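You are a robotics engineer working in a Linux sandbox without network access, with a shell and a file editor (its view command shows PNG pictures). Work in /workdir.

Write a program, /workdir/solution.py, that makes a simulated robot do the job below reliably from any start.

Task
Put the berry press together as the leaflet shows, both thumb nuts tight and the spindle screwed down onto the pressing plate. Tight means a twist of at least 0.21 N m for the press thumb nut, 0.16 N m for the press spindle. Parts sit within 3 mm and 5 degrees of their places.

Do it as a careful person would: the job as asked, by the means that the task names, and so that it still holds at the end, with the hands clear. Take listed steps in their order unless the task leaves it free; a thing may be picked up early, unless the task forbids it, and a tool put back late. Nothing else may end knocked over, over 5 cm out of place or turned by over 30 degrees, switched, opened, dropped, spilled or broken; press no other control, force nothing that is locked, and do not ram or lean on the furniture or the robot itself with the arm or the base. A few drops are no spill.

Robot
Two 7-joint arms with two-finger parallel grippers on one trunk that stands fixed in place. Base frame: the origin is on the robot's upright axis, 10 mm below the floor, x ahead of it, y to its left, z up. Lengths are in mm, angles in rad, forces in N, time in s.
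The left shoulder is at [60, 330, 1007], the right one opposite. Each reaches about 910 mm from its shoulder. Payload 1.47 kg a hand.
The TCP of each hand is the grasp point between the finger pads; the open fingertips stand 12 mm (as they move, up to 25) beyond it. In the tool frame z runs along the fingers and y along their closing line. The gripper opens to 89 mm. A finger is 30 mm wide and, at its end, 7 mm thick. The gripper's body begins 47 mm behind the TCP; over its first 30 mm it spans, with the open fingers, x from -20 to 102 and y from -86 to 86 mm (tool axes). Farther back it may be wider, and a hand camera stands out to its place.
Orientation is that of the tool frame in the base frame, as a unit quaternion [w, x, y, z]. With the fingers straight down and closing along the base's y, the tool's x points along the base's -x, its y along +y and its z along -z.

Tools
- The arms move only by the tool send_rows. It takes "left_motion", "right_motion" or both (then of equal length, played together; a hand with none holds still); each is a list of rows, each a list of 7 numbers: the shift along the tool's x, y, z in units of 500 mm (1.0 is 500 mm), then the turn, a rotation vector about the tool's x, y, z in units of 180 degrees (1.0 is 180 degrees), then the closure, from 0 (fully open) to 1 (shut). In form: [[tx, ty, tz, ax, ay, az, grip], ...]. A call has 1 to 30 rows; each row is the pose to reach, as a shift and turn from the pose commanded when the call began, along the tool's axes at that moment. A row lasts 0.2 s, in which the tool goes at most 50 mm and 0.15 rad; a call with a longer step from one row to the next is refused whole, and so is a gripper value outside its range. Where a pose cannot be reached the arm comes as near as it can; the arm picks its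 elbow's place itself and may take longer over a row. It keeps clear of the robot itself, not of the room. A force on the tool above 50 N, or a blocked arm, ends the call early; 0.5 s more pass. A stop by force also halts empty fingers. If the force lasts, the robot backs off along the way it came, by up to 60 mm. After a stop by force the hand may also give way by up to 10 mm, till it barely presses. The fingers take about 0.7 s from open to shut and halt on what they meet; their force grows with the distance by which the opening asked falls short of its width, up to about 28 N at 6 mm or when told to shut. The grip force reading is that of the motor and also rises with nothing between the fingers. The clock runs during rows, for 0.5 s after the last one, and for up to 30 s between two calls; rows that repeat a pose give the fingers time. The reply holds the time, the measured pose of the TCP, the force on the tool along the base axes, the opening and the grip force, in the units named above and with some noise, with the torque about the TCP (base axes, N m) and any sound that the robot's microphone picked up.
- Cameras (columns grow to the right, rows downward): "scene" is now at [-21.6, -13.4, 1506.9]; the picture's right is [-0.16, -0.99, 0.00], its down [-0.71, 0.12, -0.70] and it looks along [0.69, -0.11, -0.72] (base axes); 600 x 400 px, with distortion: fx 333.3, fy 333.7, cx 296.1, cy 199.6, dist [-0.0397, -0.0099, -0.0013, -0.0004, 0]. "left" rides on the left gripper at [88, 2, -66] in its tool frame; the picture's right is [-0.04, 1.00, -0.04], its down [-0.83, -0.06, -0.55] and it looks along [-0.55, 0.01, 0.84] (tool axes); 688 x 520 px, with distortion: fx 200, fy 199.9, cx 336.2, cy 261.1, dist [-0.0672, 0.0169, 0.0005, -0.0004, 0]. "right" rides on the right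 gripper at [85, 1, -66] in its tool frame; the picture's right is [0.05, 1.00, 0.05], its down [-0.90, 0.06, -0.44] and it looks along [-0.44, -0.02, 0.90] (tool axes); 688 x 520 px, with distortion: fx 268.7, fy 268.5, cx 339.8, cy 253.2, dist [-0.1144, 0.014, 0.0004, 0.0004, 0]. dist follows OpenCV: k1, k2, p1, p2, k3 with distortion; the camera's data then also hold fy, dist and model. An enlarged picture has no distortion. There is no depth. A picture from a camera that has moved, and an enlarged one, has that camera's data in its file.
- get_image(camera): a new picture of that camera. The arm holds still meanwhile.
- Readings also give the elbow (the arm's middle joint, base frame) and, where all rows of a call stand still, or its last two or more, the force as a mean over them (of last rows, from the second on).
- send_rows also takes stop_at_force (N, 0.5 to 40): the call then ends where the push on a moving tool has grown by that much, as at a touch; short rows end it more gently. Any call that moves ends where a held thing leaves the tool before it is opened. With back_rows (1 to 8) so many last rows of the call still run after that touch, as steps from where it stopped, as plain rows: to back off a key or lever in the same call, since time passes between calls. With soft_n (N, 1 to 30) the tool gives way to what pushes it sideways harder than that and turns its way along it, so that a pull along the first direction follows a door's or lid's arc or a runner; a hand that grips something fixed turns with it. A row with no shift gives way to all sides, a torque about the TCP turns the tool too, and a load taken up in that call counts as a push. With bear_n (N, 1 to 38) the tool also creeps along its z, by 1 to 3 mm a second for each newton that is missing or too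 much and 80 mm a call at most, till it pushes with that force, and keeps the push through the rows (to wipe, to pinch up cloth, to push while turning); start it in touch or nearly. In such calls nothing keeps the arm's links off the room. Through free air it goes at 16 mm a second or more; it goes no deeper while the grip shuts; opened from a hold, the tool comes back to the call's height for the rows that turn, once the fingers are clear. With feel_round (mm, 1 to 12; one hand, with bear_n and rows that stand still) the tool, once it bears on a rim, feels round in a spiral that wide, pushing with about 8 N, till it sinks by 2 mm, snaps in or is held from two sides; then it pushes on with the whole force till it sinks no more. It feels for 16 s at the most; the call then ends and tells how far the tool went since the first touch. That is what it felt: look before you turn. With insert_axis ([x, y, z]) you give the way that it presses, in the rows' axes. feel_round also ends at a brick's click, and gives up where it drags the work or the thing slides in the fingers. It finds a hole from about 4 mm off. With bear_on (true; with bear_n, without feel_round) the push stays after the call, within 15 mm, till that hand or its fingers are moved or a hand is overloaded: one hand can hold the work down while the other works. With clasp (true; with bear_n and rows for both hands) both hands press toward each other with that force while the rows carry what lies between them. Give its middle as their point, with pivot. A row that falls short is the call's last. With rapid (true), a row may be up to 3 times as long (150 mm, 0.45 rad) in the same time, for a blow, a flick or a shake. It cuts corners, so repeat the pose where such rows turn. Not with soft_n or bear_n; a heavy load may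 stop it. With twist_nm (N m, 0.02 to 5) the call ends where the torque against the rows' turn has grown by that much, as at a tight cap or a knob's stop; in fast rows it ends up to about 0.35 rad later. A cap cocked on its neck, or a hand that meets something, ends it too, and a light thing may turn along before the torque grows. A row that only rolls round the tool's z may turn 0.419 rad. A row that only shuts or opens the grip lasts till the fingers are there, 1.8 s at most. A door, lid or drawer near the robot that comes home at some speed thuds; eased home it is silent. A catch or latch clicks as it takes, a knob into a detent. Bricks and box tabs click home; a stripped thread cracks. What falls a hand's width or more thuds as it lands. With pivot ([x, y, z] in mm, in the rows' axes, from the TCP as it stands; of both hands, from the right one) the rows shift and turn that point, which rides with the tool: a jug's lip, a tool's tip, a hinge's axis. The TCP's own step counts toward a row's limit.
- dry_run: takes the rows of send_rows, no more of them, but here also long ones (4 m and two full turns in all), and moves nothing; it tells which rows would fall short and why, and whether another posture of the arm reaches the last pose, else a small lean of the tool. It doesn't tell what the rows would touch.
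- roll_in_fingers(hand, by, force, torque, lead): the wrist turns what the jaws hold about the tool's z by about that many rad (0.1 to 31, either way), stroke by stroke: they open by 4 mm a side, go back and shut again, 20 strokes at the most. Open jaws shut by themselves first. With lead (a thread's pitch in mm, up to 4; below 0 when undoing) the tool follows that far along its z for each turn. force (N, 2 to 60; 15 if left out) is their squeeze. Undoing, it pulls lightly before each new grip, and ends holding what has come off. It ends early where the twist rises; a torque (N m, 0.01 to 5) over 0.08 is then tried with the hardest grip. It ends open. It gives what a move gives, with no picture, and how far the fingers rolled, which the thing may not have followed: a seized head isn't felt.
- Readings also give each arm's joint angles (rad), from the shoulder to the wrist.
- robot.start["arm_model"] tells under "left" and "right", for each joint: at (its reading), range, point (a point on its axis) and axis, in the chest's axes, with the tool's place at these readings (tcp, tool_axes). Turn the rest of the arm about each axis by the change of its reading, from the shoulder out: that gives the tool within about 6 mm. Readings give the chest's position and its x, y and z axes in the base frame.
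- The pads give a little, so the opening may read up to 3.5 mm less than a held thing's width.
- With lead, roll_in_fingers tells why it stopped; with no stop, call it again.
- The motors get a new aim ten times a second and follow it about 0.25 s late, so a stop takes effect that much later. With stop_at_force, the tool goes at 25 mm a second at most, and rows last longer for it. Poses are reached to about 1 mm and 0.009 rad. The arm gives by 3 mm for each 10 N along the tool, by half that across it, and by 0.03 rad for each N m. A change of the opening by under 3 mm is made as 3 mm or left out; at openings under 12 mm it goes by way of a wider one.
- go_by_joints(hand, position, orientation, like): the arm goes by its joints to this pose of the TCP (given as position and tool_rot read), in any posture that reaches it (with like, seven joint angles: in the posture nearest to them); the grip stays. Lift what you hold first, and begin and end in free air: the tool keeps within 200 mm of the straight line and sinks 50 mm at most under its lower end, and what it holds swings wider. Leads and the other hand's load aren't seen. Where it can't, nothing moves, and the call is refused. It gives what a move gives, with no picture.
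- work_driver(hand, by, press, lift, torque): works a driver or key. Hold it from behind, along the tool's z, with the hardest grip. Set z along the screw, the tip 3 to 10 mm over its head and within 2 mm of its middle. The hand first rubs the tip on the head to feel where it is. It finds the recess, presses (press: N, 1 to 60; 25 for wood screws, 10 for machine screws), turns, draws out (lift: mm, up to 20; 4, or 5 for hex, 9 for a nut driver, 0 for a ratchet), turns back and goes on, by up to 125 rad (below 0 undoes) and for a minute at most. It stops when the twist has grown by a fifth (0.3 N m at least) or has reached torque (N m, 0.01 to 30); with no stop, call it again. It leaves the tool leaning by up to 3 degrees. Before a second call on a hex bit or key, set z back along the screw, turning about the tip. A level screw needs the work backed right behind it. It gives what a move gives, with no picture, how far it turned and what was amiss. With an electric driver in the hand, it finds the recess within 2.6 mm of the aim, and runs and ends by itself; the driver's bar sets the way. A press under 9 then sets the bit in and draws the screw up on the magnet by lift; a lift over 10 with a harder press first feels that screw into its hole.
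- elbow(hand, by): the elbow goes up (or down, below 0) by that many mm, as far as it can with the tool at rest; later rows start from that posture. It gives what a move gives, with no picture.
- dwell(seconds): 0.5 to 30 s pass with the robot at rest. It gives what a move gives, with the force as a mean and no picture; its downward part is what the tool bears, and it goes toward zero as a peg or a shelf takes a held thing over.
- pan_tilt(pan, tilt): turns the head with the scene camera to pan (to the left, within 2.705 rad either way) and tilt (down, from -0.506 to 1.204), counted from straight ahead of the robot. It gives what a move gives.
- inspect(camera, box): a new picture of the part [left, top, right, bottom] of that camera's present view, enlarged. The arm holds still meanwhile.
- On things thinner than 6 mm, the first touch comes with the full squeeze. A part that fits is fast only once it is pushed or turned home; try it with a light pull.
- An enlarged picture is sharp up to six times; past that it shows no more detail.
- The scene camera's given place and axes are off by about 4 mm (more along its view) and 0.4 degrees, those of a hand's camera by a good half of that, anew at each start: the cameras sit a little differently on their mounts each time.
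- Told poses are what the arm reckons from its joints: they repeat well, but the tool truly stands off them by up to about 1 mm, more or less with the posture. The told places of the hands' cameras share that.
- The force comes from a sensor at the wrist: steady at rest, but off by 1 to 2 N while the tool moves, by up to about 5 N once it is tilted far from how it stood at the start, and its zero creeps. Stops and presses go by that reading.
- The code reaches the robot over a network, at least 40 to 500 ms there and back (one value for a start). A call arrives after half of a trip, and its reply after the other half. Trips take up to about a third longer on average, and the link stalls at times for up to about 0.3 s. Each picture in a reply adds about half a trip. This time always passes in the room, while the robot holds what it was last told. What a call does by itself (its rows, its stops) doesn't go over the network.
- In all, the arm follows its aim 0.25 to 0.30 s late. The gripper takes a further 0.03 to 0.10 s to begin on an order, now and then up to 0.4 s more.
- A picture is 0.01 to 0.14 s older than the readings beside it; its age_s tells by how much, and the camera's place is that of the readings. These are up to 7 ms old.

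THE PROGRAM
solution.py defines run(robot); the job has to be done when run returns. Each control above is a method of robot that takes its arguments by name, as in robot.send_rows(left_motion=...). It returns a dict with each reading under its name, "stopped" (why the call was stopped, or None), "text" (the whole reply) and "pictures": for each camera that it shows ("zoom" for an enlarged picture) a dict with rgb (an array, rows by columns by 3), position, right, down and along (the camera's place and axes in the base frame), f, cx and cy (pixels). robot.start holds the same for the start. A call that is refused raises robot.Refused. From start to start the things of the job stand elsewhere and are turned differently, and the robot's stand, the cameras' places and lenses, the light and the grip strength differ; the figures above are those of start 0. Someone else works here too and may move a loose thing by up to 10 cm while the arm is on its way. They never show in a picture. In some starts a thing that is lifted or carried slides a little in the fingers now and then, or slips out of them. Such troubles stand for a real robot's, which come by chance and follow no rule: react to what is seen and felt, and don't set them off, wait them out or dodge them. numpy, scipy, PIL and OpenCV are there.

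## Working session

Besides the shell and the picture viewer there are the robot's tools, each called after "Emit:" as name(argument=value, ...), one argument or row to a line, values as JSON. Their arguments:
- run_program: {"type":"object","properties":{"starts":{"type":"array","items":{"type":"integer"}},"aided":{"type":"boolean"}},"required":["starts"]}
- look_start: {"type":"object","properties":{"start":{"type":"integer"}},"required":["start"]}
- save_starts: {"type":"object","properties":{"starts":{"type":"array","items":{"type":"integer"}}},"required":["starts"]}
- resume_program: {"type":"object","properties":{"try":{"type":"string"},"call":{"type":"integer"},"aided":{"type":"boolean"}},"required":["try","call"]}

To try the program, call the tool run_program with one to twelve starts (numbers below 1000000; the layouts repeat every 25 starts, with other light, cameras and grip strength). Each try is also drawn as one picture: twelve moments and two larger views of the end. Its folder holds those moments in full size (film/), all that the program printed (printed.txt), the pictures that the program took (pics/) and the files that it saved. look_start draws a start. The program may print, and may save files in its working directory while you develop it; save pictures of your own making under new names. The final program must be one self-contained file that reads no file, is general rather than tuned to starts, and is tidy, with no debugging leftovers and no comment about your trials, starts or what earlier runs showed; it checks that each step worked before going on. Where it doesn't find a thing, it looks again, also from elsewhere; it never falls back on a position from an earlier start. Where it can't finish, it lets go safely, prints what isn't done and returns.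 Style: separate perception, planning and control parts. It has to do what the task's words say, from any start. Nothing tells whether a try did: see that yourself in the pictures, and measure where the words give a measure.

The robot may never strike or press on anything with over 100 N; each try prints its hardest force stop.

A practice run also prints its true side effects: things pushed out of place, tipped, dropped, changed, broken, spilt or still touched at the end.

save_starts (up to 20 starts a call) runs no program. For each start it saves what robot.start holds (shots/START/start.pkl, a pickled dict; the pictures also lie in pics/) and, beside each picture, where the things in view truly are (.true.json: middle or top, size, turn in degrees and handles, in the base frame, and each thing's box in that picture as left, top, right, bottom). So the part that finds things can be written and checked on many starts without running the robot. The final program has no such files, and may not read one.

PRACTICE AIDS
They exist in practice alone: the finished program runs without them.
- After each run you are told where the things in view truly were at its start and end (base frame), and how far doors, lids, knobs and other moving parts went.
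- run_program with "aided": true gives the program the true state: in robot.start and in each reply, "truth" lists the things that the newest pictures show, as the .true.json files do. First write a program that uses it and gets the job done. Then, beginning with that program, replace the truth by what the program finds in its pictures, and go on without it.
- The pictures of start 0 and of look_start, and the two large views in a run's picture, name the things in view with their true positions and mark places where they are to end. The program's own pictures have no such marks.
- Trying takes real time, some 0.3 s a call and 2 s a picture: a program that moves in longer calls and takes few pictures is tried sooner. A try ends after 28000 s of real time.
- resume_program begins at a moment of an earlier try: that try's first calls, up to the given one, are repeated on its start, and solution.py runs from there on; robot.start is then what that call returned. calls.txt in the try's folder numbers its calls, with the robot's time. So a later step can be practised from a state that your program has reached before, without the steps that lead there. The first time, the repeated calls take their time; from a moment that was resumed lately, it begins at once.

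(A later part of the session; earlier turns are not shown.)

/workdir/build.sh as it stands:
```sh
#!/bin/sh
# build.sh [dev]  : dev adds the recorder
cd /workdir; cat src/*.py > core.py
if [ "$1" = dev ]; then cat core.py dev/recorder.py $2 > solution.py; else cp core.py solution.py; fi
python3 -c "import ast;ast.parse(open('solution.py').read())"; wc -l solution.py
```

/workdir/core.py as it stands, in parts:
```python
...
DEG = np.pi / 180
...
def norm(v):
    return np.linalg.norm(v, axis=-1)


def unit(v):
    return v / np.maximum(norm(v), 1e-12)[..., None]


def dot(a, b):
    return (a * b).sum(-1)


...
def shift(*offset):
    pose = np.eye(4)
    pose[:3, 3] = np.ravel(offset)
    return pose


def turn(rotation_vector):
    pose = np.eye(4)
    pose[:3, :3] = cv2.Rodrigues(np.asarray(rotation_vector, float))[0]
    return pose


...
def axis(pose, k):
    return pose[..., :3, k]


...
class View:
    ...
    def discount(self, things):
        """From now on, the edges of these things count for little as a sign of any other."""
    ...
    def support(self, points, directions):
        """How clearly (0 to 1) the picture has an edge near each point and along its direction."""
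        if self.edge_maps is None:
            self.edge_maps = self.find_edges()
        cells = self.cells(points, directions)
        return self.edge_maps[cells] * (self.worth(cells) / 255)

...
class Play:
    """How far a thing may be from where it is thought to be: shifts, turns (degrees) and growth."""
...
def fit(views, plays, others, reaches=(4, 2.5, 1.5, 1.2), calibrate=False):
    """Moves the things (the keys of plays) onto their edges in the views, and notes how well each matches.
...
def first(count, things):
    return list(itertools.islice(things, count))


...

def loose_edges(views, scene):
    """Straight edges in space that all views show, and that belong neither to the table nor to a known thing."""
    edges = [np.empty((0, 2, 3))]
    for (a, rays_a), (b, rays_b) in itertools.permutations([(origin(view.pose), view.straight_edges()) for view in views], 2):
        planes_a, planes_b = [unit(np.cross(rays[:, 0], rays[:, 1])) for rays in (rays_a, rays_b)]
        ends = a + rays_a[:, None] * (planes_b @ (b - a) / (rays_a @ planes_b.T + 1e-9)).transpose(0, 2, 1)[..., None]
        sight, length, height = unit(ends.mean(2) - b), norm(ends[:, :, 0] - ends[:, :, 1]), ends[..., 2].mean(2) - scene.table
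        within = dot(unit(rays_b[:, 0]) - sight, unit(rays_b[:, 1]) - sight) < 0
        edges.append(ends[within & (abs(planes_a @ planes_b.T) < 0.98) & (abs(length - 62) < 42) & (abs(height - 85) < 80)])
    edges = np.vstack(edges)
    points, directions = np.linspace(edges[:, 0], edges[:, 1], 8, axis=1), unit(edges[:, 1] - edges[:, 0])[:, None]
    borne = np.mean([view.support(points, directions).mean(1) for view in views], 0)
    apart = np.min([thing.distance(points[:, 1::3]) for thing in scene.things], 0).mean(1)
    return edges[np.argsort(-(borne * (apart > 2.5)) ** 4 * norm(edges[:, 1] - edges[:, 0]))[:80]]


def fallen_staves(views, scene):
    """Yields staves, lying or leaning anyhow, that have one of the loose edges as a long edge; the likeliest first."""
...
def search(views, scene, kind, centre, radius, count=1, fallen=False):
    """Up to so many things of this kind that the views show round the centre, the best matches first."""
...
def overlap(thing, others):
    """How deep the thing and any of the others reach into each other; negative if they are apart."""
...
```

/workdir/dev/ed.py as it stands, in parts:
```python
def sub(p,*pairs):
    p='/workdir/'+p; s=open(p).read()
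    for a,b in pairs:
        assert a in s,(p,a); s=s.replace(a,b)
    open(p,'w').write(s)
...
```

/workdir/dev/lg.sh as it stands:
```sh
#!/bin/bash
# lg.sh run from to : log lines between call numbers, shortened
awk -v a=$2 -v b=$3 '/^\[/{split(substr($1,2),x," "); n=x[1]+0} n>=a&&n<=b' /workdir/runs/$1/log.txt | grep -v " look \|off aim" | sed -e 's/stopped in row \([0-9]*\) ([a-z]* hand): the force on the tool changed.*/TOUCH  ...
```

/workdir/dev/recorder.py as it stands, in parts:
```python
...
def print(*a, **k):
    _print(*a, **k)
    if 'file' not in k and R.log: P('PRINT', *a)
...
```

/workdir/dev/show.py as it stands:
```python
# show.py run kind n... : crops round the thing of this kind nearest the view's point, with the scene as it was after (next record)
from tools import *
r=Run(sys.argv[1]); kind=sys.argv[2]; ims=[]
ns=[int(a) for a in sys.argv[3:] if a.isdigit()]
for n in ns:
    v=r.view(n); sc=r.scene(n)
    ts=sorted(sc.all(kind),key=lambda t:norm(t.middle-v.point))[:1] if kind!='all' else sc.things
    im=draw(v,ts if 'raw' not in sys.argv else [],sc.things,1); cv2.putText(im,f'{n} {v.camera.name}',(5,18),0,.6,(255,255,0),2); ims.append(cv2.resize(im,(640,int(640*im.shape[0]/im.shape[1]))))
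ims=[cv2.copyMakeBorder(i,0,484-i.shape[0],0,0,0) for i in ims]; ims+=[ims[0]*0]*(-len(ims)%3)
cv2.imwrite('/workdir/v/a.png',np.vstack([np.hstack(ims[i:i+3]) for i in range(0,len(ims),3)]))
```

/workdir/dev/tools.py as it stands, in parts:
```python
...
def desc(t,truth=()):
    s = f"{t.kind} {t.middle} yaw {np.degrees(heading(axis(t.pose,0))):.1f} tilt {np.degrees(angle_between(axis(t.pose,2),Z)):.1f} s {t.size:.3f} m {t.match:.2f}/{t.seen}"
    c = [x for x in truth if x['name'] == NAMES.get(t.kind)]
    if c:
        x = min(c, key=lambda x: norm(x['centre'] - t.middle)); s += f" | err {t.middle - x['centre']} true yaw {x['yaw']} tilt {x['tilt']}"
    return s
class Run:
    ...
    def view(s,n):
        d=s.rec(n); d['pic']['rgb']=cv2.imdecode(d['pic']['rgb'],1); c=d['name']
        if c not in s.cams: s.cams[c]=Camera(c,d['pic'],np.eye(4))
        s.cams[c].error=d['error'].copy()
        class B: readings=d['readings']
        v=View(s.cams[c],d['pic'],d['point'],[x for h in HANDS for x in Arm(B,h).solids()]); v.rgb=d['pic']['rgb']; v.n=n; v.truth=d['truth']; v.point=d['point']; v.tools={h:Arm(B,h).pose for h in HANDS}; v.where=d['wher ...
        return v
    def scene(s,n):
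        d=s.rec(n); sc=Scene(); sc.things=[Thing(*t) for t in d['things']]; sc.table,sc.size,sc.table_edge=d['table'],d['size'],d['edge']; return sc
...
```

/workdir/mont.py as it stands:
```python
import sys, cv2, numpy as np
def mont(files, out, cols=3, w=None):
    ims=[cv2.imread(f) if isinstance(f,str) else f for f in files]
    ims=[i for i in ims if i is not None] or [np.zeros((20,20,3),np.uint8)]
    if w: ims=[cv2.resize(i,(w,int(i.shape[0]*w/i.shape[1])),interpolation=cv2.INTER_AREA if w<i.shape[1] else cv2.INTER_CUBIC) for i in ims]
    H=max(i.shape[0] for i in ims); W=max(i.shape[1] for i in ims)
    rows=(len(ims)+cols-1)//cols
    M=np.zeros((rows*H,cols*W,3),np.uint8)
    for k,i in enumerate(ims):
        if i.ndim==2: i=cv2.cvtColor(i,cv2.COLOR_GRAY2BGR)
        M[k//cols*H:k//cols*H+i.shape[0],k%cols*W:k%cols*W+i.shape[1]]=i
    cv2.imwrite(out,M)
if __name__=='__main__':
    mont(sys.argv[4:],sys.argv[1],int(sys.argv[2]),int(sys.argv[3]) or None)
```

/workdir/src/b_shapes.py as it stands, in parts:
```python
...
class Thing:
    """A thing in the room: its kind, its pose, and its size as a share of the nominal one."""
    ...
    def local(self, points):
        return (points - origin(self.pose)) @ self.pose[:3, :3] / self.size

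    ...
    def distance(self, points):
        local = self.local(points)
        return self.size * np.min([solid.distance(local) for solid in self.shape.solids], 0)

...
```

```bash
cd /workdir; dev/lg.sh 024_start36 325 356 230 | grep -v "^ *pan\|refit" | tail -26
```

```text
[332 588s] s right 2 [574.8, 48.9, 846.0] F [0.4, -0.1, -0.1] gap 9.6 
[333 590s] s right 7 {10} [574.6, 48.7, 875.7] F [0.5, -0.1, -0.5] gap 9.6 
[334 594s] s right 20 [592.5, -288.0, 1033.6] F [0.5, 0.1, 0.2] gap 9.6 
[335 596s] s right 4 [596.2, -287.2, 936.6] F [-1.2, 0.1, 22.6] gap 9.6 
[336 599s] s right 13 [595.7, -287.7, 1113.5] F [0.7, -0.2, -0.5] gap 9.6 
[337 604s] s right 20 [408.9, -582.3, 1079.3] F [0.0, 0.0, -0.4] gap 9.6 
[338 604s] s right 1 [399.2, -596.5, 1078.0] F [-0.4, 0.2, -0.5] gap 9.6 
[339 605s] go_by_joints right 0 {'position': [400.0, -597.7239702279037, 1130.0], 'orientation': [0.2050968201692095, -0.5145926958754189, 0.8225984158634954, 0.12830236914030643], 'like': [-0.6670251255718378, 0, 0, 1.7, 0, 1.4, 
[340 608s] go_by_joints right 0 {'position': [590.7657383549514, -287.361519822047, 1130.0], 'orientation': [-7.159504185121952e-06, 0.9971066669001005, 0.07600300920617162, -0.0013554939026336485], 'like': [0.08016175058388907, 0
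[341 611s] s right 9 [594.4, -287.1, 935.6] F [-2.4, -0.5, 20.6] gap 9.6 
[342 616s] s right 20 [572.2, 50.5, 934.0] F [0.2, 0.0, -0.7] gap 9.6 
[343 620s] s right 14 [573.4, 49.7, 1129.4] F [0.4, 0.2, -0.8] gap 9.6 
[344 624s] s right 20 [458.8, -382.5, 1094.6] F [-0.3, 0.3, -0.5] gap 9.6 
[345 627s] s right 10 [401.6, -599.1, 1077.8] F [-0.3, 0.0, -0.4] gap 9.6 
[346 628s] go_by_joints right 0 {'position': [400.0, -597.7239702279037, 1130.0], 'orientation': [0.2050968201692095, -0.5145926958754189, 0.8225984158634954, 0.12830236914030643], 'like': [-0.6670251255718378, 0, 0, 1.7, 0, 1.4, 
[347 632s] go_by_joints right 0 {'position': [574.8, 48.89999999999999, 1130.0], 'orientation': [0.006271578664819309, 0.7428623100454095, 0.6642775317560986, 0.08277449135497214], 'like': [0.6344898066744611, 0, 0, 1.7, 0, 1.4, 0
[348 634s] s right 8 [575.2, 48.8, 893.9] F [0.3, 0.1, -0.6] gap 9.6 
[349 637s] s right 6 {8} [574.9, 50.0, 872.1] F [0.3, 0.0, -0.5] gap 9.6 
[350 638s] s right 2 {8} [574.5, 48.9, 870.9] F [0.1, 0.2, -0.4] gap 9.6 
[351 641s] s right 10 {6} [574.7, 49.3, 840.6] F [0.3, 0.1, -0.3] gap 9.6 
[352 642s] s right 2 {6} [574.5, 48.7, 837.9] F [0.0, 0.1, -0.2] gap 9.6 
[353 643s] s right 2 {6} [574.4, 49.1, 834.9] F [0.2, 0.2, -0.4] gap 9.6 
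[354 644s] s right 2 [574.4, 49.1, 834.9] F [0.2, 0.2, -0.2] gap 21.6 
[355 646s] s right 5 [574.7, 48.9, 877.3] F [0.1, -0.1, -0.5] gap 21.6 
[355 646s] PRINT the right arm was stopped: the arm fell short; looking again
[356 647s] s right 2 [574.7, 49.0, 877.3] F [0.1, 0.1, -0.5] gap 33.5 
```

```bash
cd /workdir; dev/lg.sh 024_start28 142 260 170 | grep "plan_move\|PRINT\|search\|pan_goal\|^ *stave.*tilt \(89\|90\)\|gap 2[234]\." | head -30; echo; dev/lg.sh 024_start36 284 331 170 | grep -A2 "plan_move\|PRINT\|search\|pan_goal" | head -30; grep END runs/024_start36/log.txt | cut -c1-900
```

```text
[142 291s] PRINT test drop stave 24/32; looking again
[160 321s] search 2.3s stave [152, 154, 156, 160]
[160 321s] search 4.7s stave [152, 154, 156, 160]
 stave [ 547.4 -262. 796.1] yaw 165.4 tilt 90.0 s 0.984 m 0.74/376 | err [ 0.4 -0. 0.1] true yaw 165.0 tilt 90
[160 321s] pan_goal 0.0s [ 561. -191.3 730.8]
[172 365s] s left 2 [470.7, -184.9, 782.0] F [0.3, 2.2, 2.8] gap 23.7 
[173 370s] s left 20 [451.4, -156.0, 783.3] F [5.9, -3.3, -5.9] gap 23.7 
[174 371s] s left 1 [451.4, -155.8, 783.4] F [2.3, 0.1, -3.1] gap 23.7 
[185 391s] plan_move 0.1s stave [548.7 -8.2 791.9] yaw 87.9 tilt 0.0 s 0.984 m 0.72/258 | err [ 0.7 -0.2 -0.1] true yaw 89.0 tilt 0 -> right tilt 0 w 10 goal [ 600.7 -148
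[207 425s] plan_move 0.1s stave [594.6 74.4 791.9] yaw -89.9 tilt 0.0 s 0.984 m 0.73/243 | err [-0.4 -0.6 -0.1] true yaw -90.0 tilt 0 -> right tilt 0 w 10 goal [ 504.5 -1
[227 465s] PRINT the right arm was stopped: TOUCH 3
 stave [ 547.6 -262.2 796.3] yaw 165.6 tilt 89.8 s 0.984 m 0.16/84 | err [ 29.6 -20.2 0.3] true yaw 158.0 tilt 90
[247 505s] search 1.7s stave [241, 243, 245, 247]
[247 505s] pan_goal 0.0s [ 562.5 -193.2 730.8]
[247 505s] plan_move 0.1s stave [637.3 -9.8 791.9] yaw -91.0 tilt 0.0 s 0.984 m 0.76/273 | err [ 0.3 0.2 -0.1] true yaw -91.0 tilt 0 -> left tilt 0 w 10 goal [ 558.1 -134
[248 513s] s left 20 [551.8, 170.5, 951.4] F [-0.4, 1.0, 0.1] gap 22.1 
[249 516s] s left 11 [636.9, -10.0, 882.2] F [-0.6, 0.1, -0.4] gap 22.1 
[253 518s] s left 2 {8} [635.8, -10.7, 881.9] F [-0.9, 0.2, -0.5] gap 22.1 
[254 520s] s left 2 {8} [637.3, -9.9, 882.9] F [-0.8, 0.3, -0.5] gap 22.1 
[255 522s] s left 9 {5} [636.6, -9.4, 839.4] F [-0.8, 0.2, -0.5] gap 22.1 

[284 507s] PRINT test drop stave 22/23; looking again
[285 508s] s right 2 [589.2, -286.7, 920.9] F [0.1, 0.1, -0.2] gap 12.0 
[286 510s] s right 4 [588.9, -286.6, 961.5] F [0.5, 0.2, 0.3] gap 12.0 
--
[302 534s] search 2.1s stave [294, 296, 298, 302]
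 stave [ 478.8 -143.9 787.1] yaw -16.9 tilt 0.0 s 0.957 m 0.35/382 | err [-57.2 54.1 -41.9] true yaw -126.0 tilt 0
[302 534s] search 5.1s stave [294, 296, 298, 302]
 stave [ 465.3 -439. 761.4] yaw -5.2 tilt 90.4 s 0.957 m 0.44/350 | err [ -82.7 -162. -67.6] true yaw -36.0 tilt 0
[302 534s] pan_goal 0.0s [ 565.8 -222.9 739.5]
[302 534s] plan_move 2.0s stave [638.8 -2.3 777. ] yaw 86.8 tilt 89.6 s 0.957 m 0.61/326 | err [-0.2 -0.3 -0. ] true yaw -93.0 tilt 90 -> right tilt -45 w 38 goal [574.7 
[303 549s] s right 20 [563.0, -81.1, 1077.5] F [-0.1, 0.2, -0.1] gap 52.0 
[304 552s] s right 12 [588.7, 2.3, 831.7] F [0.1, 0.4, -0.2] gap 52.0 
--
[324 576s] plan_move 0.1s stave [575.1 48.2 799.2] yaw -96.0 tilt 179.8 s 0.957 m 0.72/123 | err [ 0.1 -0.8 0.2] true yaw 84.0 tilt 0 -> right tilt 0 w 10 goal [ 590.5 -2
[325 582s] s right 20 [573.2, 48.3, 887.7] F [0.5, -0.2, 0.3] gap 22.1 
[326 583s] s right 2 [575.5, 47.7, 887.6] F [0.5, 0.0, -0.2] gap 22.1 
[876 1776s] END [('s pan', [570.0, -229.0, 837.0], -105.0, 0), ('stave', [548.0, -277.0, 829.0], -37.0, 0), ('stave', [617.0, -187.0, 829.0], -38.0, 0), ('stave', [639.0, -224.0, 829.0], -83.0, 0), ('stave', [628.0, -267.0, 829.0], 53.0, 0), ('stave', [537.0, -198.0, 829.0], -127.0, 0), ('stave', [590.0, -289.0, 829.0], -172.0, 0), ('stave', [567.0, -23.0, 771.0], 171.0, 90), ('stave', [575.0, -176.0, 829.0], -172.0, 0), (' hoop', [583.0, -232.0, 870.0], -55.0, 0), ('plate', [583.0, -233.0, 846.0], -77.0, 0), (' beam', [584.0, -232.0, 913.0], 75.0, 0), ('b nut', [695.0, 76.0, 759.0], -42.0, 180), ('b nut', [557.0, -328.0, 935.0], 165.0, 0), ('indle', [584.0, -232.0, 956.0], -153.0, 0), ('board', [598.0, -562.0, 751.0], -96.0, 0)]
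```

```bash
cd /workdir; sed -n '/^class Prism/,$p' src/a_geometry.py; sed -n '1,/^def resting_play/p' src/c_perception.py
```

```text
class Prism:
    """A convex solid: an anticlockwise outline in the xy plane of a pose, from low to high."""

    def __init__(self, outline, low, high, pose=np.eye(4)):
        self.ring = np.column_stack([np.asarray(outline, float)[:, :2], np.zeros(len(outline))])
        self.low, self.high, self.pose = low, high, pose
        sides = unit(np.cross(np.roll(self.ring, -1, 0) - self.ring, Z))
        self.normals = np.vstack([sides, Z, -Z]) @ pose[:3, :3].T
        self.offsets = np.r_[dot(sides, self.ring), high, -low] + self.normals @ origin(pose)
        self.corners = apply(pose, np.vstack([self.ring + Z * low, self.ring + Z * high]))

    def skin(self, step=5.0):
        """Points all over the surface."""
        def between(a, b):
            return np.linspace(a, b, int(np.linalg.norm(b - a) / step) + 2)

        rim = np.vstack([between(a, b)[:-1] for a, b in zip(self.ring, np.roll(self.ring, -1, 0))])
        low, high = self.ring.min(0), self.ring.max(0)
        cap = np.stack(np.meshgrid(between(low[0], high[0]), between(low[1], high[1]), 0), -1).reshape(-1, 3)
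        layers = [rim + Z * z for z in between(self.low, self.high)] + [cap + Z * self.low, cap + Z * self.high]
        points = apply(self.pose, np.vstack(layers))
        return points[self.distance(points) < 0.01]

    def distance(self, points):
        """About how far the points are outside; negative inside."""
        return (points @ self.normals.T - self.offsets).max(-1)

    def hides(self, points, eye, grow):
        """Which points can't be seen from the eye, with the solid grown by so much."""
        outside = points @ self.normals.T - self.offsets - grow
        rate = (eye - points) @ self.normals.T + 1e-9
        cross = -outside / rate
        enter = np.where(rate < 0, cross, 0).max(1, initial=0)
        leave = np.where(rate > 0, cross, 1).min(1, initial=1)
        return enter < leave


def box(xs, ys, zs, pose=np.eye(4)):
    (x0, x1), (y0, y1), (z0, z1) = sorted(xs), sorted(ys), sorted(zs)
    return Prism([(x0, y0), (x1, y0), (x1, y1), (x0, y1)], z0, z1, pose)


def drum(radius, low, high, pose=np.eye(4), sides=16):
    return Prism(radius * towards(np.arange(sides) * 2 * np.pi / sides), low, high, pose)



# ======================================================================================
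# Perception: the things' edges are matched to the edges in several pictures
# ======================================================================================

DIRECTION_BINS = 16
SURE = {"pan": 0.45, "rack": 0.3, "leaflet": 0.3, "stave": 0.48, "hoop": 0.55, "plate": 0.5, "beam": 0.55, "nut": 0.54, "spindle": 0.48}


class Camera:
    """A camera's lens, its told place on its carrier, and how far that place is found to be off."""

    def __init__(self, name, picture, carrier):
        self.name, self.lens = name, picture
        self.mount = inverse(carrier) @ frame(picture["position"], picture["along"], picture["right"])
        self.error = np.zeros(6)
        self.doubt = np.repeat([5, 0.007] if name == "scene" else [2.5, 0.004], 3)

    def box_round(self, point, radius, carrier):
        """The part of the picture that shows all within this radius of the point."""
        seen = apply(inverse(carrier @ self.mount), point)
        ray = seen[:2] / max(seen[2], 1.0)
        k1, k2 = self.lens.get("dist", (0, 0))[:2]
        bend = 1 + k1 * min(ray @ ray, 2) + k2 * min(ray @ ray, 2) ** 2
        size = np.array(self.lens["rgb"].shape[1::-1])
        half = size * np.clip(radius * self.lens["f"] / max(seen[2], 1.0) / size[1], 1 / 12, 1 / 2)
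        middle = np.clip(ray * bend * self.lens["f"] + (self.lens["cx"], self.lens["cy"]), half, size - half)
        return [int(round(side)) for side in (*(middle - half), *(middle + half))]


class View:
    """An enlarged picture of a point, with the parts of the robot that may be in the way."""

    def __init__(self, camera, picture, point, robot_parts):
        self.camera, self.sway = camera, 1.5 if camera.name == "scene" else 0.5
        self.told = frame(picture["position"], picture["along"], picture["right"])
        self.robot_parts = [part for part in robot_parts if part.distance(origin(self.told)) > 12]
        self.focal, self.centre = picture["f"], np.array([picture["cx"], picture["cy"]]) - 0.5
        self.pixel = max(dot(point - origin(self.told), axis(self.told, 2)), 50) / self.focal
        opponent = np.float32([[0.58, 0.58, 0.58], [1.2, -1.2, 0], [0.55, 0.55, -1.1]])
        self.image = cv2.GaussianBlur(np.sqrt(picture["rgb"] * np.float32(255)) @ opponent.T, (0, 0), 0.9)
        slopes = [cv2.Sobel(self.image, -1, *order, scale=1 / 8) for order in ((1, 0), (0, 1))]
        self.faint = max(1.5, 2.2 * float(np.median(norm(np.dstack(slopes)[::3, ::3]))))
        self.edge_maps = self.known_edges = None

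    @property
    def pose(self):
        return self.told @ shift(self.camera.error[:3]) @ turn(self.camera.error[3:])

    def project(self, points):
        seen = apply(inverse(self.pose), points)
        return seen[..., :2] * (self.focal / np.maximum(seen[..., 2:], 1)) + self.centre

    def frames(self, pixels):
        return ((pixels > 3) & (pixels < np.array(self.image.shape[1::-1]) - 4)).all(-1)

    def shows(self, points, things):
        """Which points are in the picture, and hidden neither by the robot nor by these things."""
        eye, shown = origin(self.pose), self.frames(self.project(points))
        for part in self.robot_parts:
            shown &= ~part.hides(points, eye, 0.8)
        for thing in things:
            shown &= ~thing.hides(points, eye)
        return shown

    def visible_edges(self, thing, others):
        """The thing's edge samples that this view should show, in the thing's own frame."""
        points, directions = thing.outline(origin(self.pose))
        shown = self.shows(points, others)
        return thing.local(points[shown]), directions[shown] @ thing.pose[:3, :3]

    def straight_edges(self):
        """The lines of sight to both ends of each longer straight edge in the picture."""
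        layers = [np.clip(layer - np.median(layer) + 150, 0, 255).astype(np.uint8) for layer in cv2.split(self.image * np.float32((0.8, 2, 2)))]
        found = [cv2.createLineSegmentDetector(0, 0.6).detect(layer)[0] for layer in layers]
        ends = np.vstack([np.empty((0, 1, 4))] + [lines for lines in found if lines is not None]).reshape(-1, 2, 2)
        ends = ends[np.argsort(-norm(ends[:, 0] - ends[:, 1]))[:400]]
        return np.dstack([(ends - self.centre) / self.focal, np.ones((len(ends), 2))]) @ self.pose[:3, :3].T

    def colours(self, points):
        pixels = self.project(points).astype(np.float32).reshape(-1, points.shape[-2], 2)
        return cv2.remap(self.image, pixels, None, cv2.INTER_LINEAR, borderMode=cv2.BORDER_REPLICATE).reshape(points.shape)

    def find_edges(self):
        """One map for each direction: how clear an edge of that direction runs close to each pixel."""
        dx, dy = [cv2.Sobel(self.image, -1, *order, scale=1 / 8) for order in ((1, 0), (0, 1))]
        cosine, sine = [cv2.GaussianBlur(part, (0, 0), 0.8) for part in (dot(dy, dy) - dot(dx, dx), -2 * dot(dx, dy))]
        power, twice = cv2.cartToPolar(cosine, sine)
        crest = power / (cv2.dilate(power, np.ones((3, 3))) + 1e-6)
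        clear = 255 * np.minimum(1.3 * crest, 1) * power / (power + self.faint**2)
        reach = int(np.clip(round(1.3 / self.pixel), 1, 5))
        disc = cv2.getStructuringElement(cv2.MORPH_ELLIPSE, (2 * reach + 1,) * 2)
        twice, steps = (twice * (255.9 / 2 / np.pi)).astype(np.uint8), np.arange(256) * 2 * np.pi / 256
        maps = []
        for k in range(DIRECTION_BINS):
            tuning = np.exp(-(wrap(steps - 2 * np.pi * k / DIRECTION_BINS) / (36 * DEG)) ** 4).astype(np.float32)
            maps.append(cv2.GaussianBlur(cv2.dilate((clear * tuning[twice]).astype(np.uint8), disc), (0, 0), 0.6 * reach))
        maps = np.array(maps, np.int16)
        return np.pad((maps - maps.sum(0, np.int16) // (2 * DIRECTION_BINS))[:, 3:-3, 3:-3], ((0, 0), (3, 3), (3, 3)))

    def cells(self, points, directions):
        """Where edge samples fall in the maps: (direction, row, column)."""
        to_camera = inverse(self.pose).astype(np.float32)
        seen, along = apply(to_camera, np.float32(points)), np.float32(directions) @ to_camera[:3, :3].T
        depth = np.maximum(seen[..., 2], 1)
        u, v = seen[..., 0] / depth, seen[..., 1] / depth
        slope = np.arctan2(along[..., 1] - v * along[..., 2], along[..., 0] - u * along[..., 2])
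        bins = np.rint(slope * (DIRECTION_BINS / np.pi)).astype(int) % DIRECTION_BINS
        columns = np.clip(u * self.focal + self.centre[0] + 0.5, 0, self.image.shape[1] - 1).astype(int)
        rows = np.clip(v * self.focal + self.centre[1] + 0.5, 0, self.image.shape[0] - 1).astype(int)
        return bins, rows, columns

    def discount(self, things):
        """From now on, the edges of these things count for little as a sign of any other."""
        self.known_edges = np.zeros((DIRECTION_BINS, *self.image.shape[:2]), np.uint8)
        for thing in things:
            points, directions = self.visible_edges(thing, [other for other in things if other is not thing])
            points, directions = thing.world(points), directions @ thing.pose[:3, :3].T
            ends = np.rint(self.project(np.stack([points - 9 * directions, points + 9 * directions], 1))).astype(int)
            for k, (a, b) in zip(self.cells(points, directions)[0], ends.tolist()):
                for near in (k - 1, k, k + 1):
                    cv2.line(self.known_edges[near % DIRECTION_BINS], a, b, 1, int(3 / self.pixel) + 1)

    def worth(self, cells):
        return np.float32(1 if self.known_edges is None else 1 - 0.6 * self.known_edges[cells])

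    def support(self, points, directions):
        """How clearly (0 to 1) the picture has an edge near each point and along its direction."""
        if self.edge_maps is None:
            self.edge_maps = self.find_edges()
        cells = self.cells(points, directions)
        return self.edge_maps[cells] * (self.worth(cells) / 255)

    def nearest_edges(self, points, directions, reach):
        """For each edge sample: the way across it, how far that way the picture has it, and how clearly."""
        across = unit(np.cross(directions, points - origin(self.pose)))
        step = self.pixel / 2
        offsets = step * np.arange(-round(reach / step) - 3, round(reach / step) + 4)
        lines = points[:, None] + across[:, None] * offsets[:, None]
        profile = np.mean([self.colours(lines + k * self.pixel * directions[:, None]) for k in (-2, 0, 2)], 0)
        slope, offsets = norm(profile[:, 4:] - profile[:, :-4]) / 2, offsets[3:-3]
        peaks = slope[:, 1:-1] * (slope[:, 1:-1] >= slope[:, 2:]) * (slope[:, 1:-1] > slope[:, :-2])
        clear = peaks**2 / (peaks**2 + self.faint**2)
        best = np.argmax(clear * peaks**0.3 * np.exp(-((offsets / reach) ** 2)), 1)
        worth = self.worth(self.cells(points + across * offsets[best, None], directions))
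        return across, offsets[best], worth * clear[np.arange(len(best)), best]


class Play:
    """How far a thing may be from where it is thought to be: shifts, turns (degrees) and growth."""

    def __init__(self, shifts, turns, growth=0.0, axes=np.eye(4)):
        self.spread = np.r_[np.broadcast_to(shifts, 3), np.broadcast_to(turns, 3) * DEG, growth] + 1e-6
        self.axes = axes[:3, :3]


def resting_play(thing, spread):
```

```bash
cd /workdir; dev/lg.sh 024_start26 293 362 200 | grep -A1 "search\|PRINT\|plan_move" | grep -v "^--\|s left\|s right"; cd dev; python3 show.py 024_start26 all 309 311 313 356 358 360
```

```text
[293 531s] PRINT test drop stave 1/21; looking again
[315 576s] search 2.0s stave [309, 311, 313, 315]
 stave [495. 185.3 778.8] yaw -87.1 tilt 0.0 s 0.928 m 0.36/427 | err [-75. -34.7 -7.2] true yaw 93.0 tilt 32
[315 576s] search 4.3s stave [309, 311, 313, 315]
 stave [495. 185.3 778.8] yaw -87.1 tilt 0.0 s 0.928 m 0.36/427 | err [-75. -34.7 -7.2] true yaw 93.0 tilt 32
[315 576s] plan_move 0.1s stave [571.8 123. 790.5] yaw -86.8 tilt 0.2 s 0.928 m 0.65/243 | err [-0.2 -0. -0.5] true yaw 94.0 tilt 0 -> right tilt 0 w 9 goal [ 610.6 -131.4 772. ] on pan
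[353 647s] search 2.2s stave [347, 349, 351, 353]
 stave [494.7 183.7 778.8] yaw -87.1 tilt 0.0 s 0.928 m 0.38/428 | err [-75.3 -36.3 -7.2] true yaw 93.0 tilt 32
[353 647s] search 4.0s stave [347, 349, 351, 353]
 stave [494.7 183.7 778.8] yaw -87.1 tilt 0.0 s 0.928 m 0.38/428 | err [-75.3 -36.3 -7.2] true yaw 93.0 tilt 32
[362 670s] search 2.2s stave [356, 358, 360, 362]
 stave [494.1 185.7 778.8] yaw -86.8 tilt 0.0 s 0.928 m 0.35/427 | err [-75.9 -34.3 -7.2] true yaw 93.0 tilt 32
[362 670s] search 4.0s stave [356, 358, 360, 362]
 stave [494.1 185.7 778.8] yaw -86.8 tilt 0.0 s 0.928 m 0.35/427 | err [-75.9 -34.3 -7.2] true yaw 93.0 tilt 32
```

View /workdir/v/a.png

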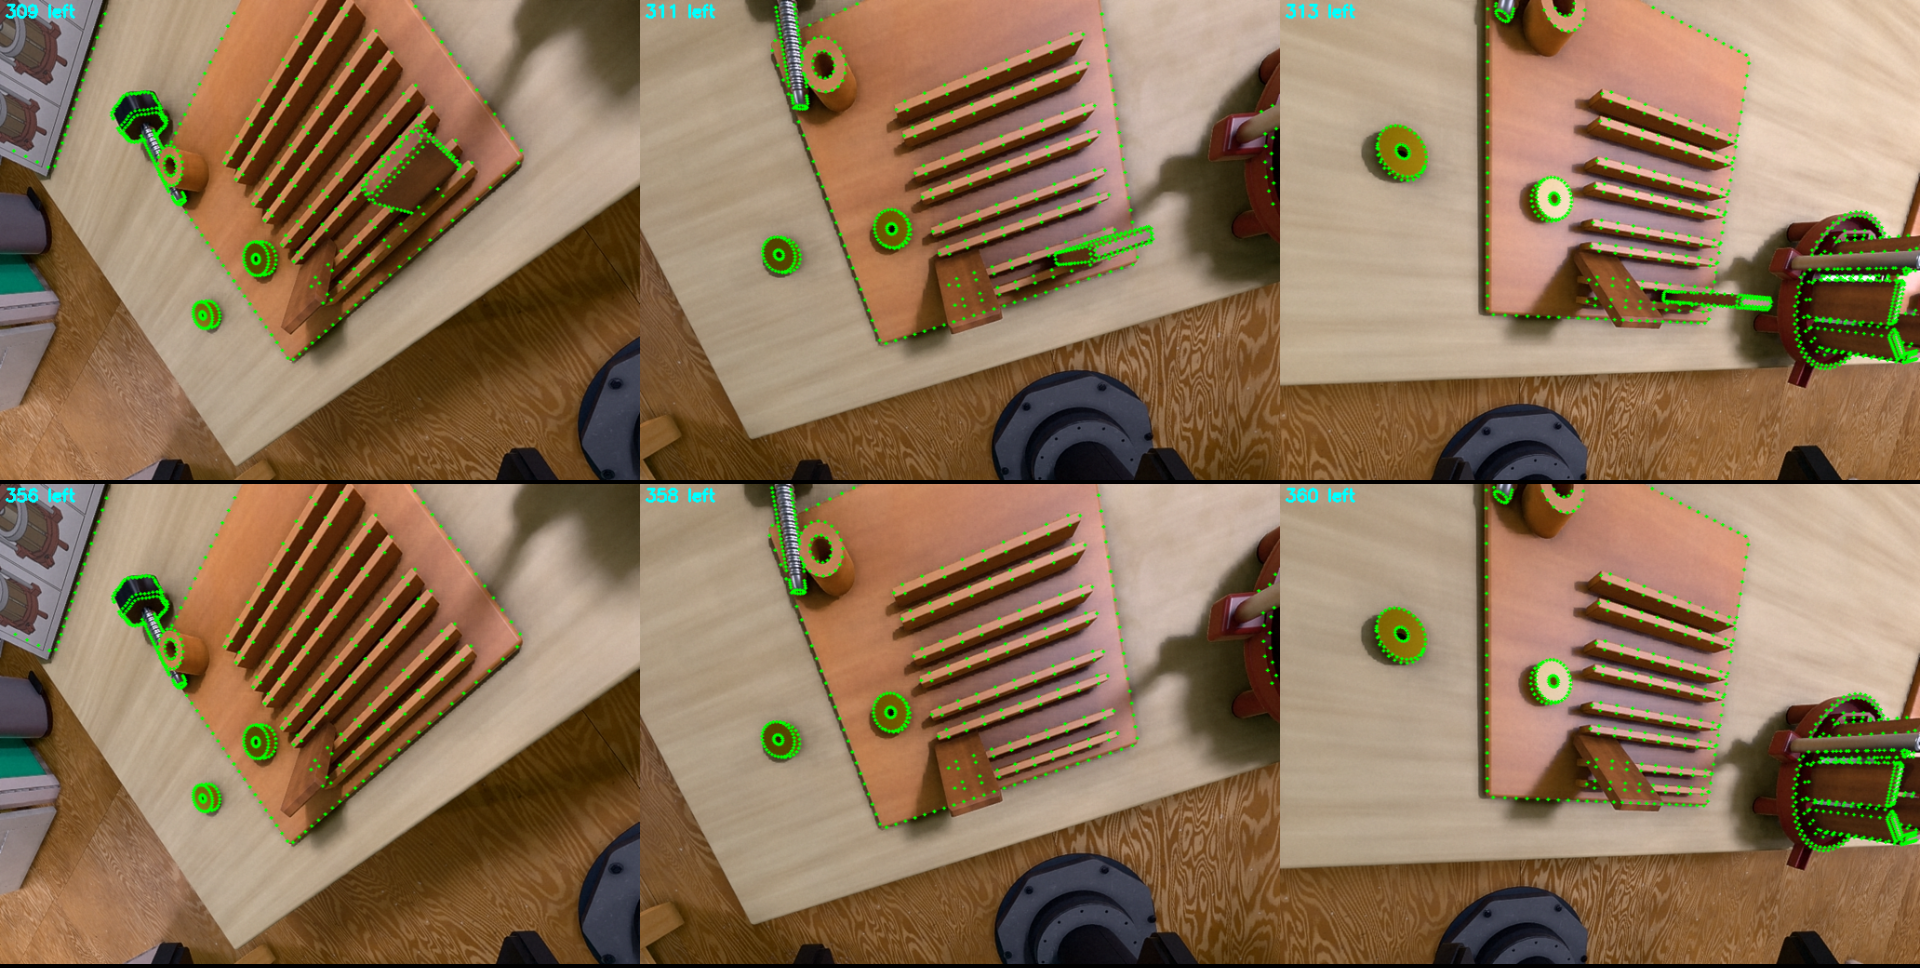

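```bash
cd /workdir/dev; cat > q2.py <<'E'
from tools import *
r=Run('024_start26')
for ns in ([309,311,313,315],[356,358,360,362]):
    v=[r.view(n) for n in ns]; sc=r.scene(ns[-1])
    for x in v: x.discount(sc.things)
    t=Thing('stave',turn(3*DEG*Z)@turn(-32*DEG*Y)@turn(90*DEG*Z),sc.size); t.pose=shift(np.array([570,220,786])-t.middle)@t.pose
    fit(v,{t:Play(3,3)},sc.things); print(desc(t,v[-1].truth),'overlap',overlap(t,sc.things))
    E=loose_edges(v,sc)
    for k,(a,b) in enumerate(E):
        if abs(dot(unit(b-a),axis(t.pose,2)))>.97 and t.distance((a+b)/2)<6: print('edge',k,t.local(a),t.local(b))
    for k,g in enumerate(first(80,fallen_staves(v,sc))):
        if norm(g.middle-t.middle)<20: print(k,desc(g),round(overlap(g,sc.things),1))
E
python3 q2.py
```

```text
stave [569.5 219.9 785.6] yaw 92.9 tilt 31.4 s 0.928 m 0.63/407 | err [-0.5 -0.1 -0.4] true yaw 93.0 tilt 32 overlap -0.09474351700132977
edge 37 [21.   0.4 84.9] [19.4 -8.7 25.1]
edge 49 [20.9  0.4 85. ] [19.4 -8.8 25.4]
69 stave [576.2 220.  790.1] yaw -90.9 tilt 139.8 s 0.928 m 0.00/0 4.6
74 stave [574.5 219.9 780.5] yaw 93.7 tilt 139.9 s 0.928 m 0.00/0 4.2
stave [569.3 219.8 785.9] yaw 93.1 tilt 31.3 s 0.928 m 0.63/407 | err [-0.7 -0.2 -0.1] true yaw 93.0 tilt 32 overlap -0.19585770931843652
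```

```bash
cd /workdir/dev; cat > q2.py <<'E'
from tools import *
import inspect
exec(inspect.getsource(loose_edges).replace('[:80]','').replace('def loose_edges','def le'))
r=Run('024_start26'); ims=[]
for ns in ([309,311,313,315],[356,358,360,362]):
    v=[r.view(n) for n in ns]; sc=r.scene(ns[-1])
    for x in v: x.discount(sc.things)
    t=Thing('stave',turn(3*DEG*Z)@turn(-32*DEG*Y)@turn(90*DEG*Z),sc.size); t.pose=shift(np.array([570,220,786])-t.middle)@t.pose
    fit(v,{t:Play(3,3)},sc.things)
    E=le(v,sc); print(len(E))
    def bo(a,b): return np.array([x.support(np.linspace(a,b,8),unit(b-a)).mean() for x in v])*100
    c=0
    for k,(a,b) in enumerate(E):
        if abs(dot(unit(b-a),axis(t.pose,2)))>.995 and t.distance((a+b)/2)<3 and c<6: print('edge',k,t.local(a),t.local(b),bo(a,b)); c+=1
    for k in range(0,80,8): print(k,E[k,0],E[k,1],bo(*E[k]))
E
python3 q2.py
```

```text
29524
edge 146 [20.4 -5.3 92.5] [19.7 -5.4 19.4] [71.6 85.5 84.  -2.2]
edge 165 [20.4 -4.7 91.8] [19.7 -5.7 19.9] [72.4 85.7 83.9 -3.9]
edge 259 [21.3  4.2 80. ] [20.7  4.5  2. ] [28.  85.5 62.2 51.7]
edge 423 [20.5 -4.7 97.2] [19.5 -5.9  1.9] [67.5 70.8 68.  -0.3]
edge 426 [19.9 -5.6 14.7] [ 20.   -4.8 103.8] [63.  74.2 74.1 -1.9]
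edge 432 [19.7 -5.4 14.3] [ 20.5  -5.2 104.4] [62.5 72.9 74.  -1.1]
0 [612.1 153.1 758.3] [608.1 232.  757.9] [74.  86.6 88.5 34.3]
8 [609.7 152.5 761.2] [606.5 231.4 759.8] [81.5 74.3 86.7 34.3]
16 [589.5 227.3 801.1] [595.3 138.2 798.7] [68.1 80.5 72.8 38.7]
24 [593.6 197.8 753.1] [596.4 152.1 752.2] [77.6 85.5 83.6 52.1]
32 [598.  115.5 752.4] [593.8 197.  752.8] [62.2 85.9 77.5 28.1]
40 [606.7 233.7 771.7] [613.3 152.1 768.7] [48.2 84.5 87.7 29.3]
48 [537.6 183.7 737.2] [540.3 136.1 739.3] [55.  58.9 81.9 86. ]
56 [554.  140.8 748. ] [556.3 112.3 745.2] [81.3 84.  76.  75.8]
64 [589.2 227.7 801.8] [592.8 163.4 801.4] [59.8 75.5 84.9 36. ]
72 [606.4 234.4 759.5] [608.4 185.3 760.2] [75.4 78.3 86.6 30.6]
28834
edge 313 [20.5 -4.6 92.7] [19.7 -5.7 28.9] [71.8 85.3 85.   0.5]
edge 370 [20.4 -5.2 93.5] [19.7 -5.4 28.3] [71.6 85.3 85.6 -6.1]
edge 448 [20.6 -4.5 96.5] [19.4 -6.2  0.7] [59.3 69.4 69.6 11. ]
edge 457 [20.6 -6.3 14. ] [ 19.7  -4.4 102.5] [63.7 73.6 77.6 -2. ]
edge 466 [19.6 -5.4 12.2] [ 20.6  -5.2 103.6] [60.5 72.7 77.7 -0. ]
edge 486 [19.8 -5.6 12.5] [ 19.9  -4.6 102.8] [61.1 74.  77.7 -2.2]
0 [556.6 106.7 746.2] [551.5 194.3 745.5] [84.5 77.9 39.  84.1]
8 [646.4 222.  762.9] [650.7 152.2 761.9] [71.5 86.4 87.9 35.9]
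16 [527.2  90.  855.8] [522.2 177.6 855.6] [77.9 83.5 63.1 35.6]
24 [520.4 190.1 856.7] [526.3  88.6 856.4] [84.9 63.7 69.7 28.8]
32 [589.3 227.7 800.7] [595.3 136.  797.8] [68.4 81.5 69.8 30.6]
40 [526.3  89.9 856.8] [521.2 177.3 856.8] [84.8 59.3 71.1 35.6]
48 [646.2 202.6 776. ] [654.6 111.9 772.6] [70.4 76.7 62.9 35.7]
56 [646.3 202.6 775.9] [654.7 111.7 772.1] [67.3 76.6 62.9 35.7]
64 [605.9 232.5 760.7] [609.5 178.1 759. ] [73.4 79.7 87.5 34.2]
72 [646.8 205.7 774. ] [650.9 141.9 774.6] [53.9 86.6 86.7 35.9]
```

```bash
cd /workdir/dev; cat ed.py; cat > e1.py <<'E'
from ed import *
sub('c_perception','''    return edges[np.argsort(-(borne * (apart > 2.5)) ** 4 * norm(edges[:, 1] - edges[:, 0]))[:80]]
''','''    ranks = np.argsort(-(borne * (apart > 2.5)) ** 4 * norm(edges[:, 1] - edges[:, 0]))[:1500]
    better_parallels = np.tril(abs(directions[ranks, 0] @ directions[ranks, 0].T) > 0.99, -1).sum(1)
    return edges[np.union1d(ranks[:70], ranks[better_parallels < 4][:70])]
''')
E
python3 e1.py; cd ..; ./build.sh dev dev/x_drop.py; cd dev; cat > q2.py <<'E'
from tools import *
r=Run('024_start26')
for ns in ([309,311,313,315],[356,358,360,362]):
    v=[r.view(n) for n in ns]; sc=r.scene(ns[-1])
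    for x in v: x.discount(sc.things)
    t0=time.time(); print([desc(t,v[-1].truth) for t in search(v,sc,'stave',v[0].point,160,1,True)],time.time()-t0)
E
python3 q2.py
```

```text
def sub(p,*pairs):
    p='/workdir/'+p; s=open(p).read()
    for a,b in pairs:
        assert a in s,(p,a); s=s.replace(a,b)
    open(p,'w').write(s)
def between(p,a,b,new):
    p='/workdir/'+p; s=open(p).read(); i=s.index(a); j=s.index(b,i) if b else len(s)
    open(p,'w').write(s[:i]+new+s[j:])
1938 solution.py
['stave [495.  185.3 778.8] yaw -87.1 tilt 0.0 s 0.928 m 0.36/427 | err [-75.  -34.7  -7.2] true yaw 93.0 tilt 32'] 3.9945380687713623
['stave [494.1 185.7 778.8] yaw -86.8 tilt 0.0 s 0.928 m 0.35/427 | err [-75.9 -34.3  -7.2] true yaw 93.0 tilt 32'] 3.6021568775177Traceback (most recent call last):
  File "/workdir/dev/e1.py", line 2, in <module>
    sub('c_perception','''    return edges[np.argsort(-(borne * (apart > 2.5)) ** 4 * norm(edges[:, 1] - edges[:, 0]))[:80]]
    ~~~^^^^^^^^^^^^^^^^^^^^^^^^^^^^^^^^^^^^^^^^^^^^^^^^^^^^^^^^^^^^^^^^^^^^^^^^^^^^^^^^^^^^^^^^^^^^^^^^^^^^^^^^^^^^^^^^^^^^^
    ''','''    ranks = np.argsort(-(borne * (apart > 2.5)) ** 4 * norm(edges[:, 1] - edges[:, 0]))[:1500]
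    ^^^^^^^^^^^^^^^^^^^^^^^^^^^^^^^^^^^^^^^^^^^^^^^^^^^^^^^^^^^^^^^^^^^^^^^^^^^^^^^^^^^^^^^^^^^^^^^^^^^^^
        better_parallels = np.tril(abs(directions[ranks, 0] @ directions[ranks, 0].T) > 0.99, -1).sum(1)
        ^^^^^^^^^^^^^^^^^^^^^^^^^^^^^^^^^^^^^^^^^^^^^^^^^^^^^^^^^^^^^^^^^^^^^^^^^^^^^^^^^^^^^^^^^^^^^^^^
        return edges[np.union1d(ranks[:70], ranks[better_parallels < 4][:70])]
        ^^^^^^^^^^^^^^^^^^^^^^^^^^^^^^^^^^^^^^^^^^^^^^^^^^^^^^^^^^^^^^^^^^^^^^
    ''')
    ^^^^
  File "/workdir/dev/ed.py", line 2, in sub
    p='/workdir/'+p; s=open(p).read()
                       ~~~~^^^
FileNotFoundError: [Errno 2] No such file or directory: '/workdir/c_perception'
```

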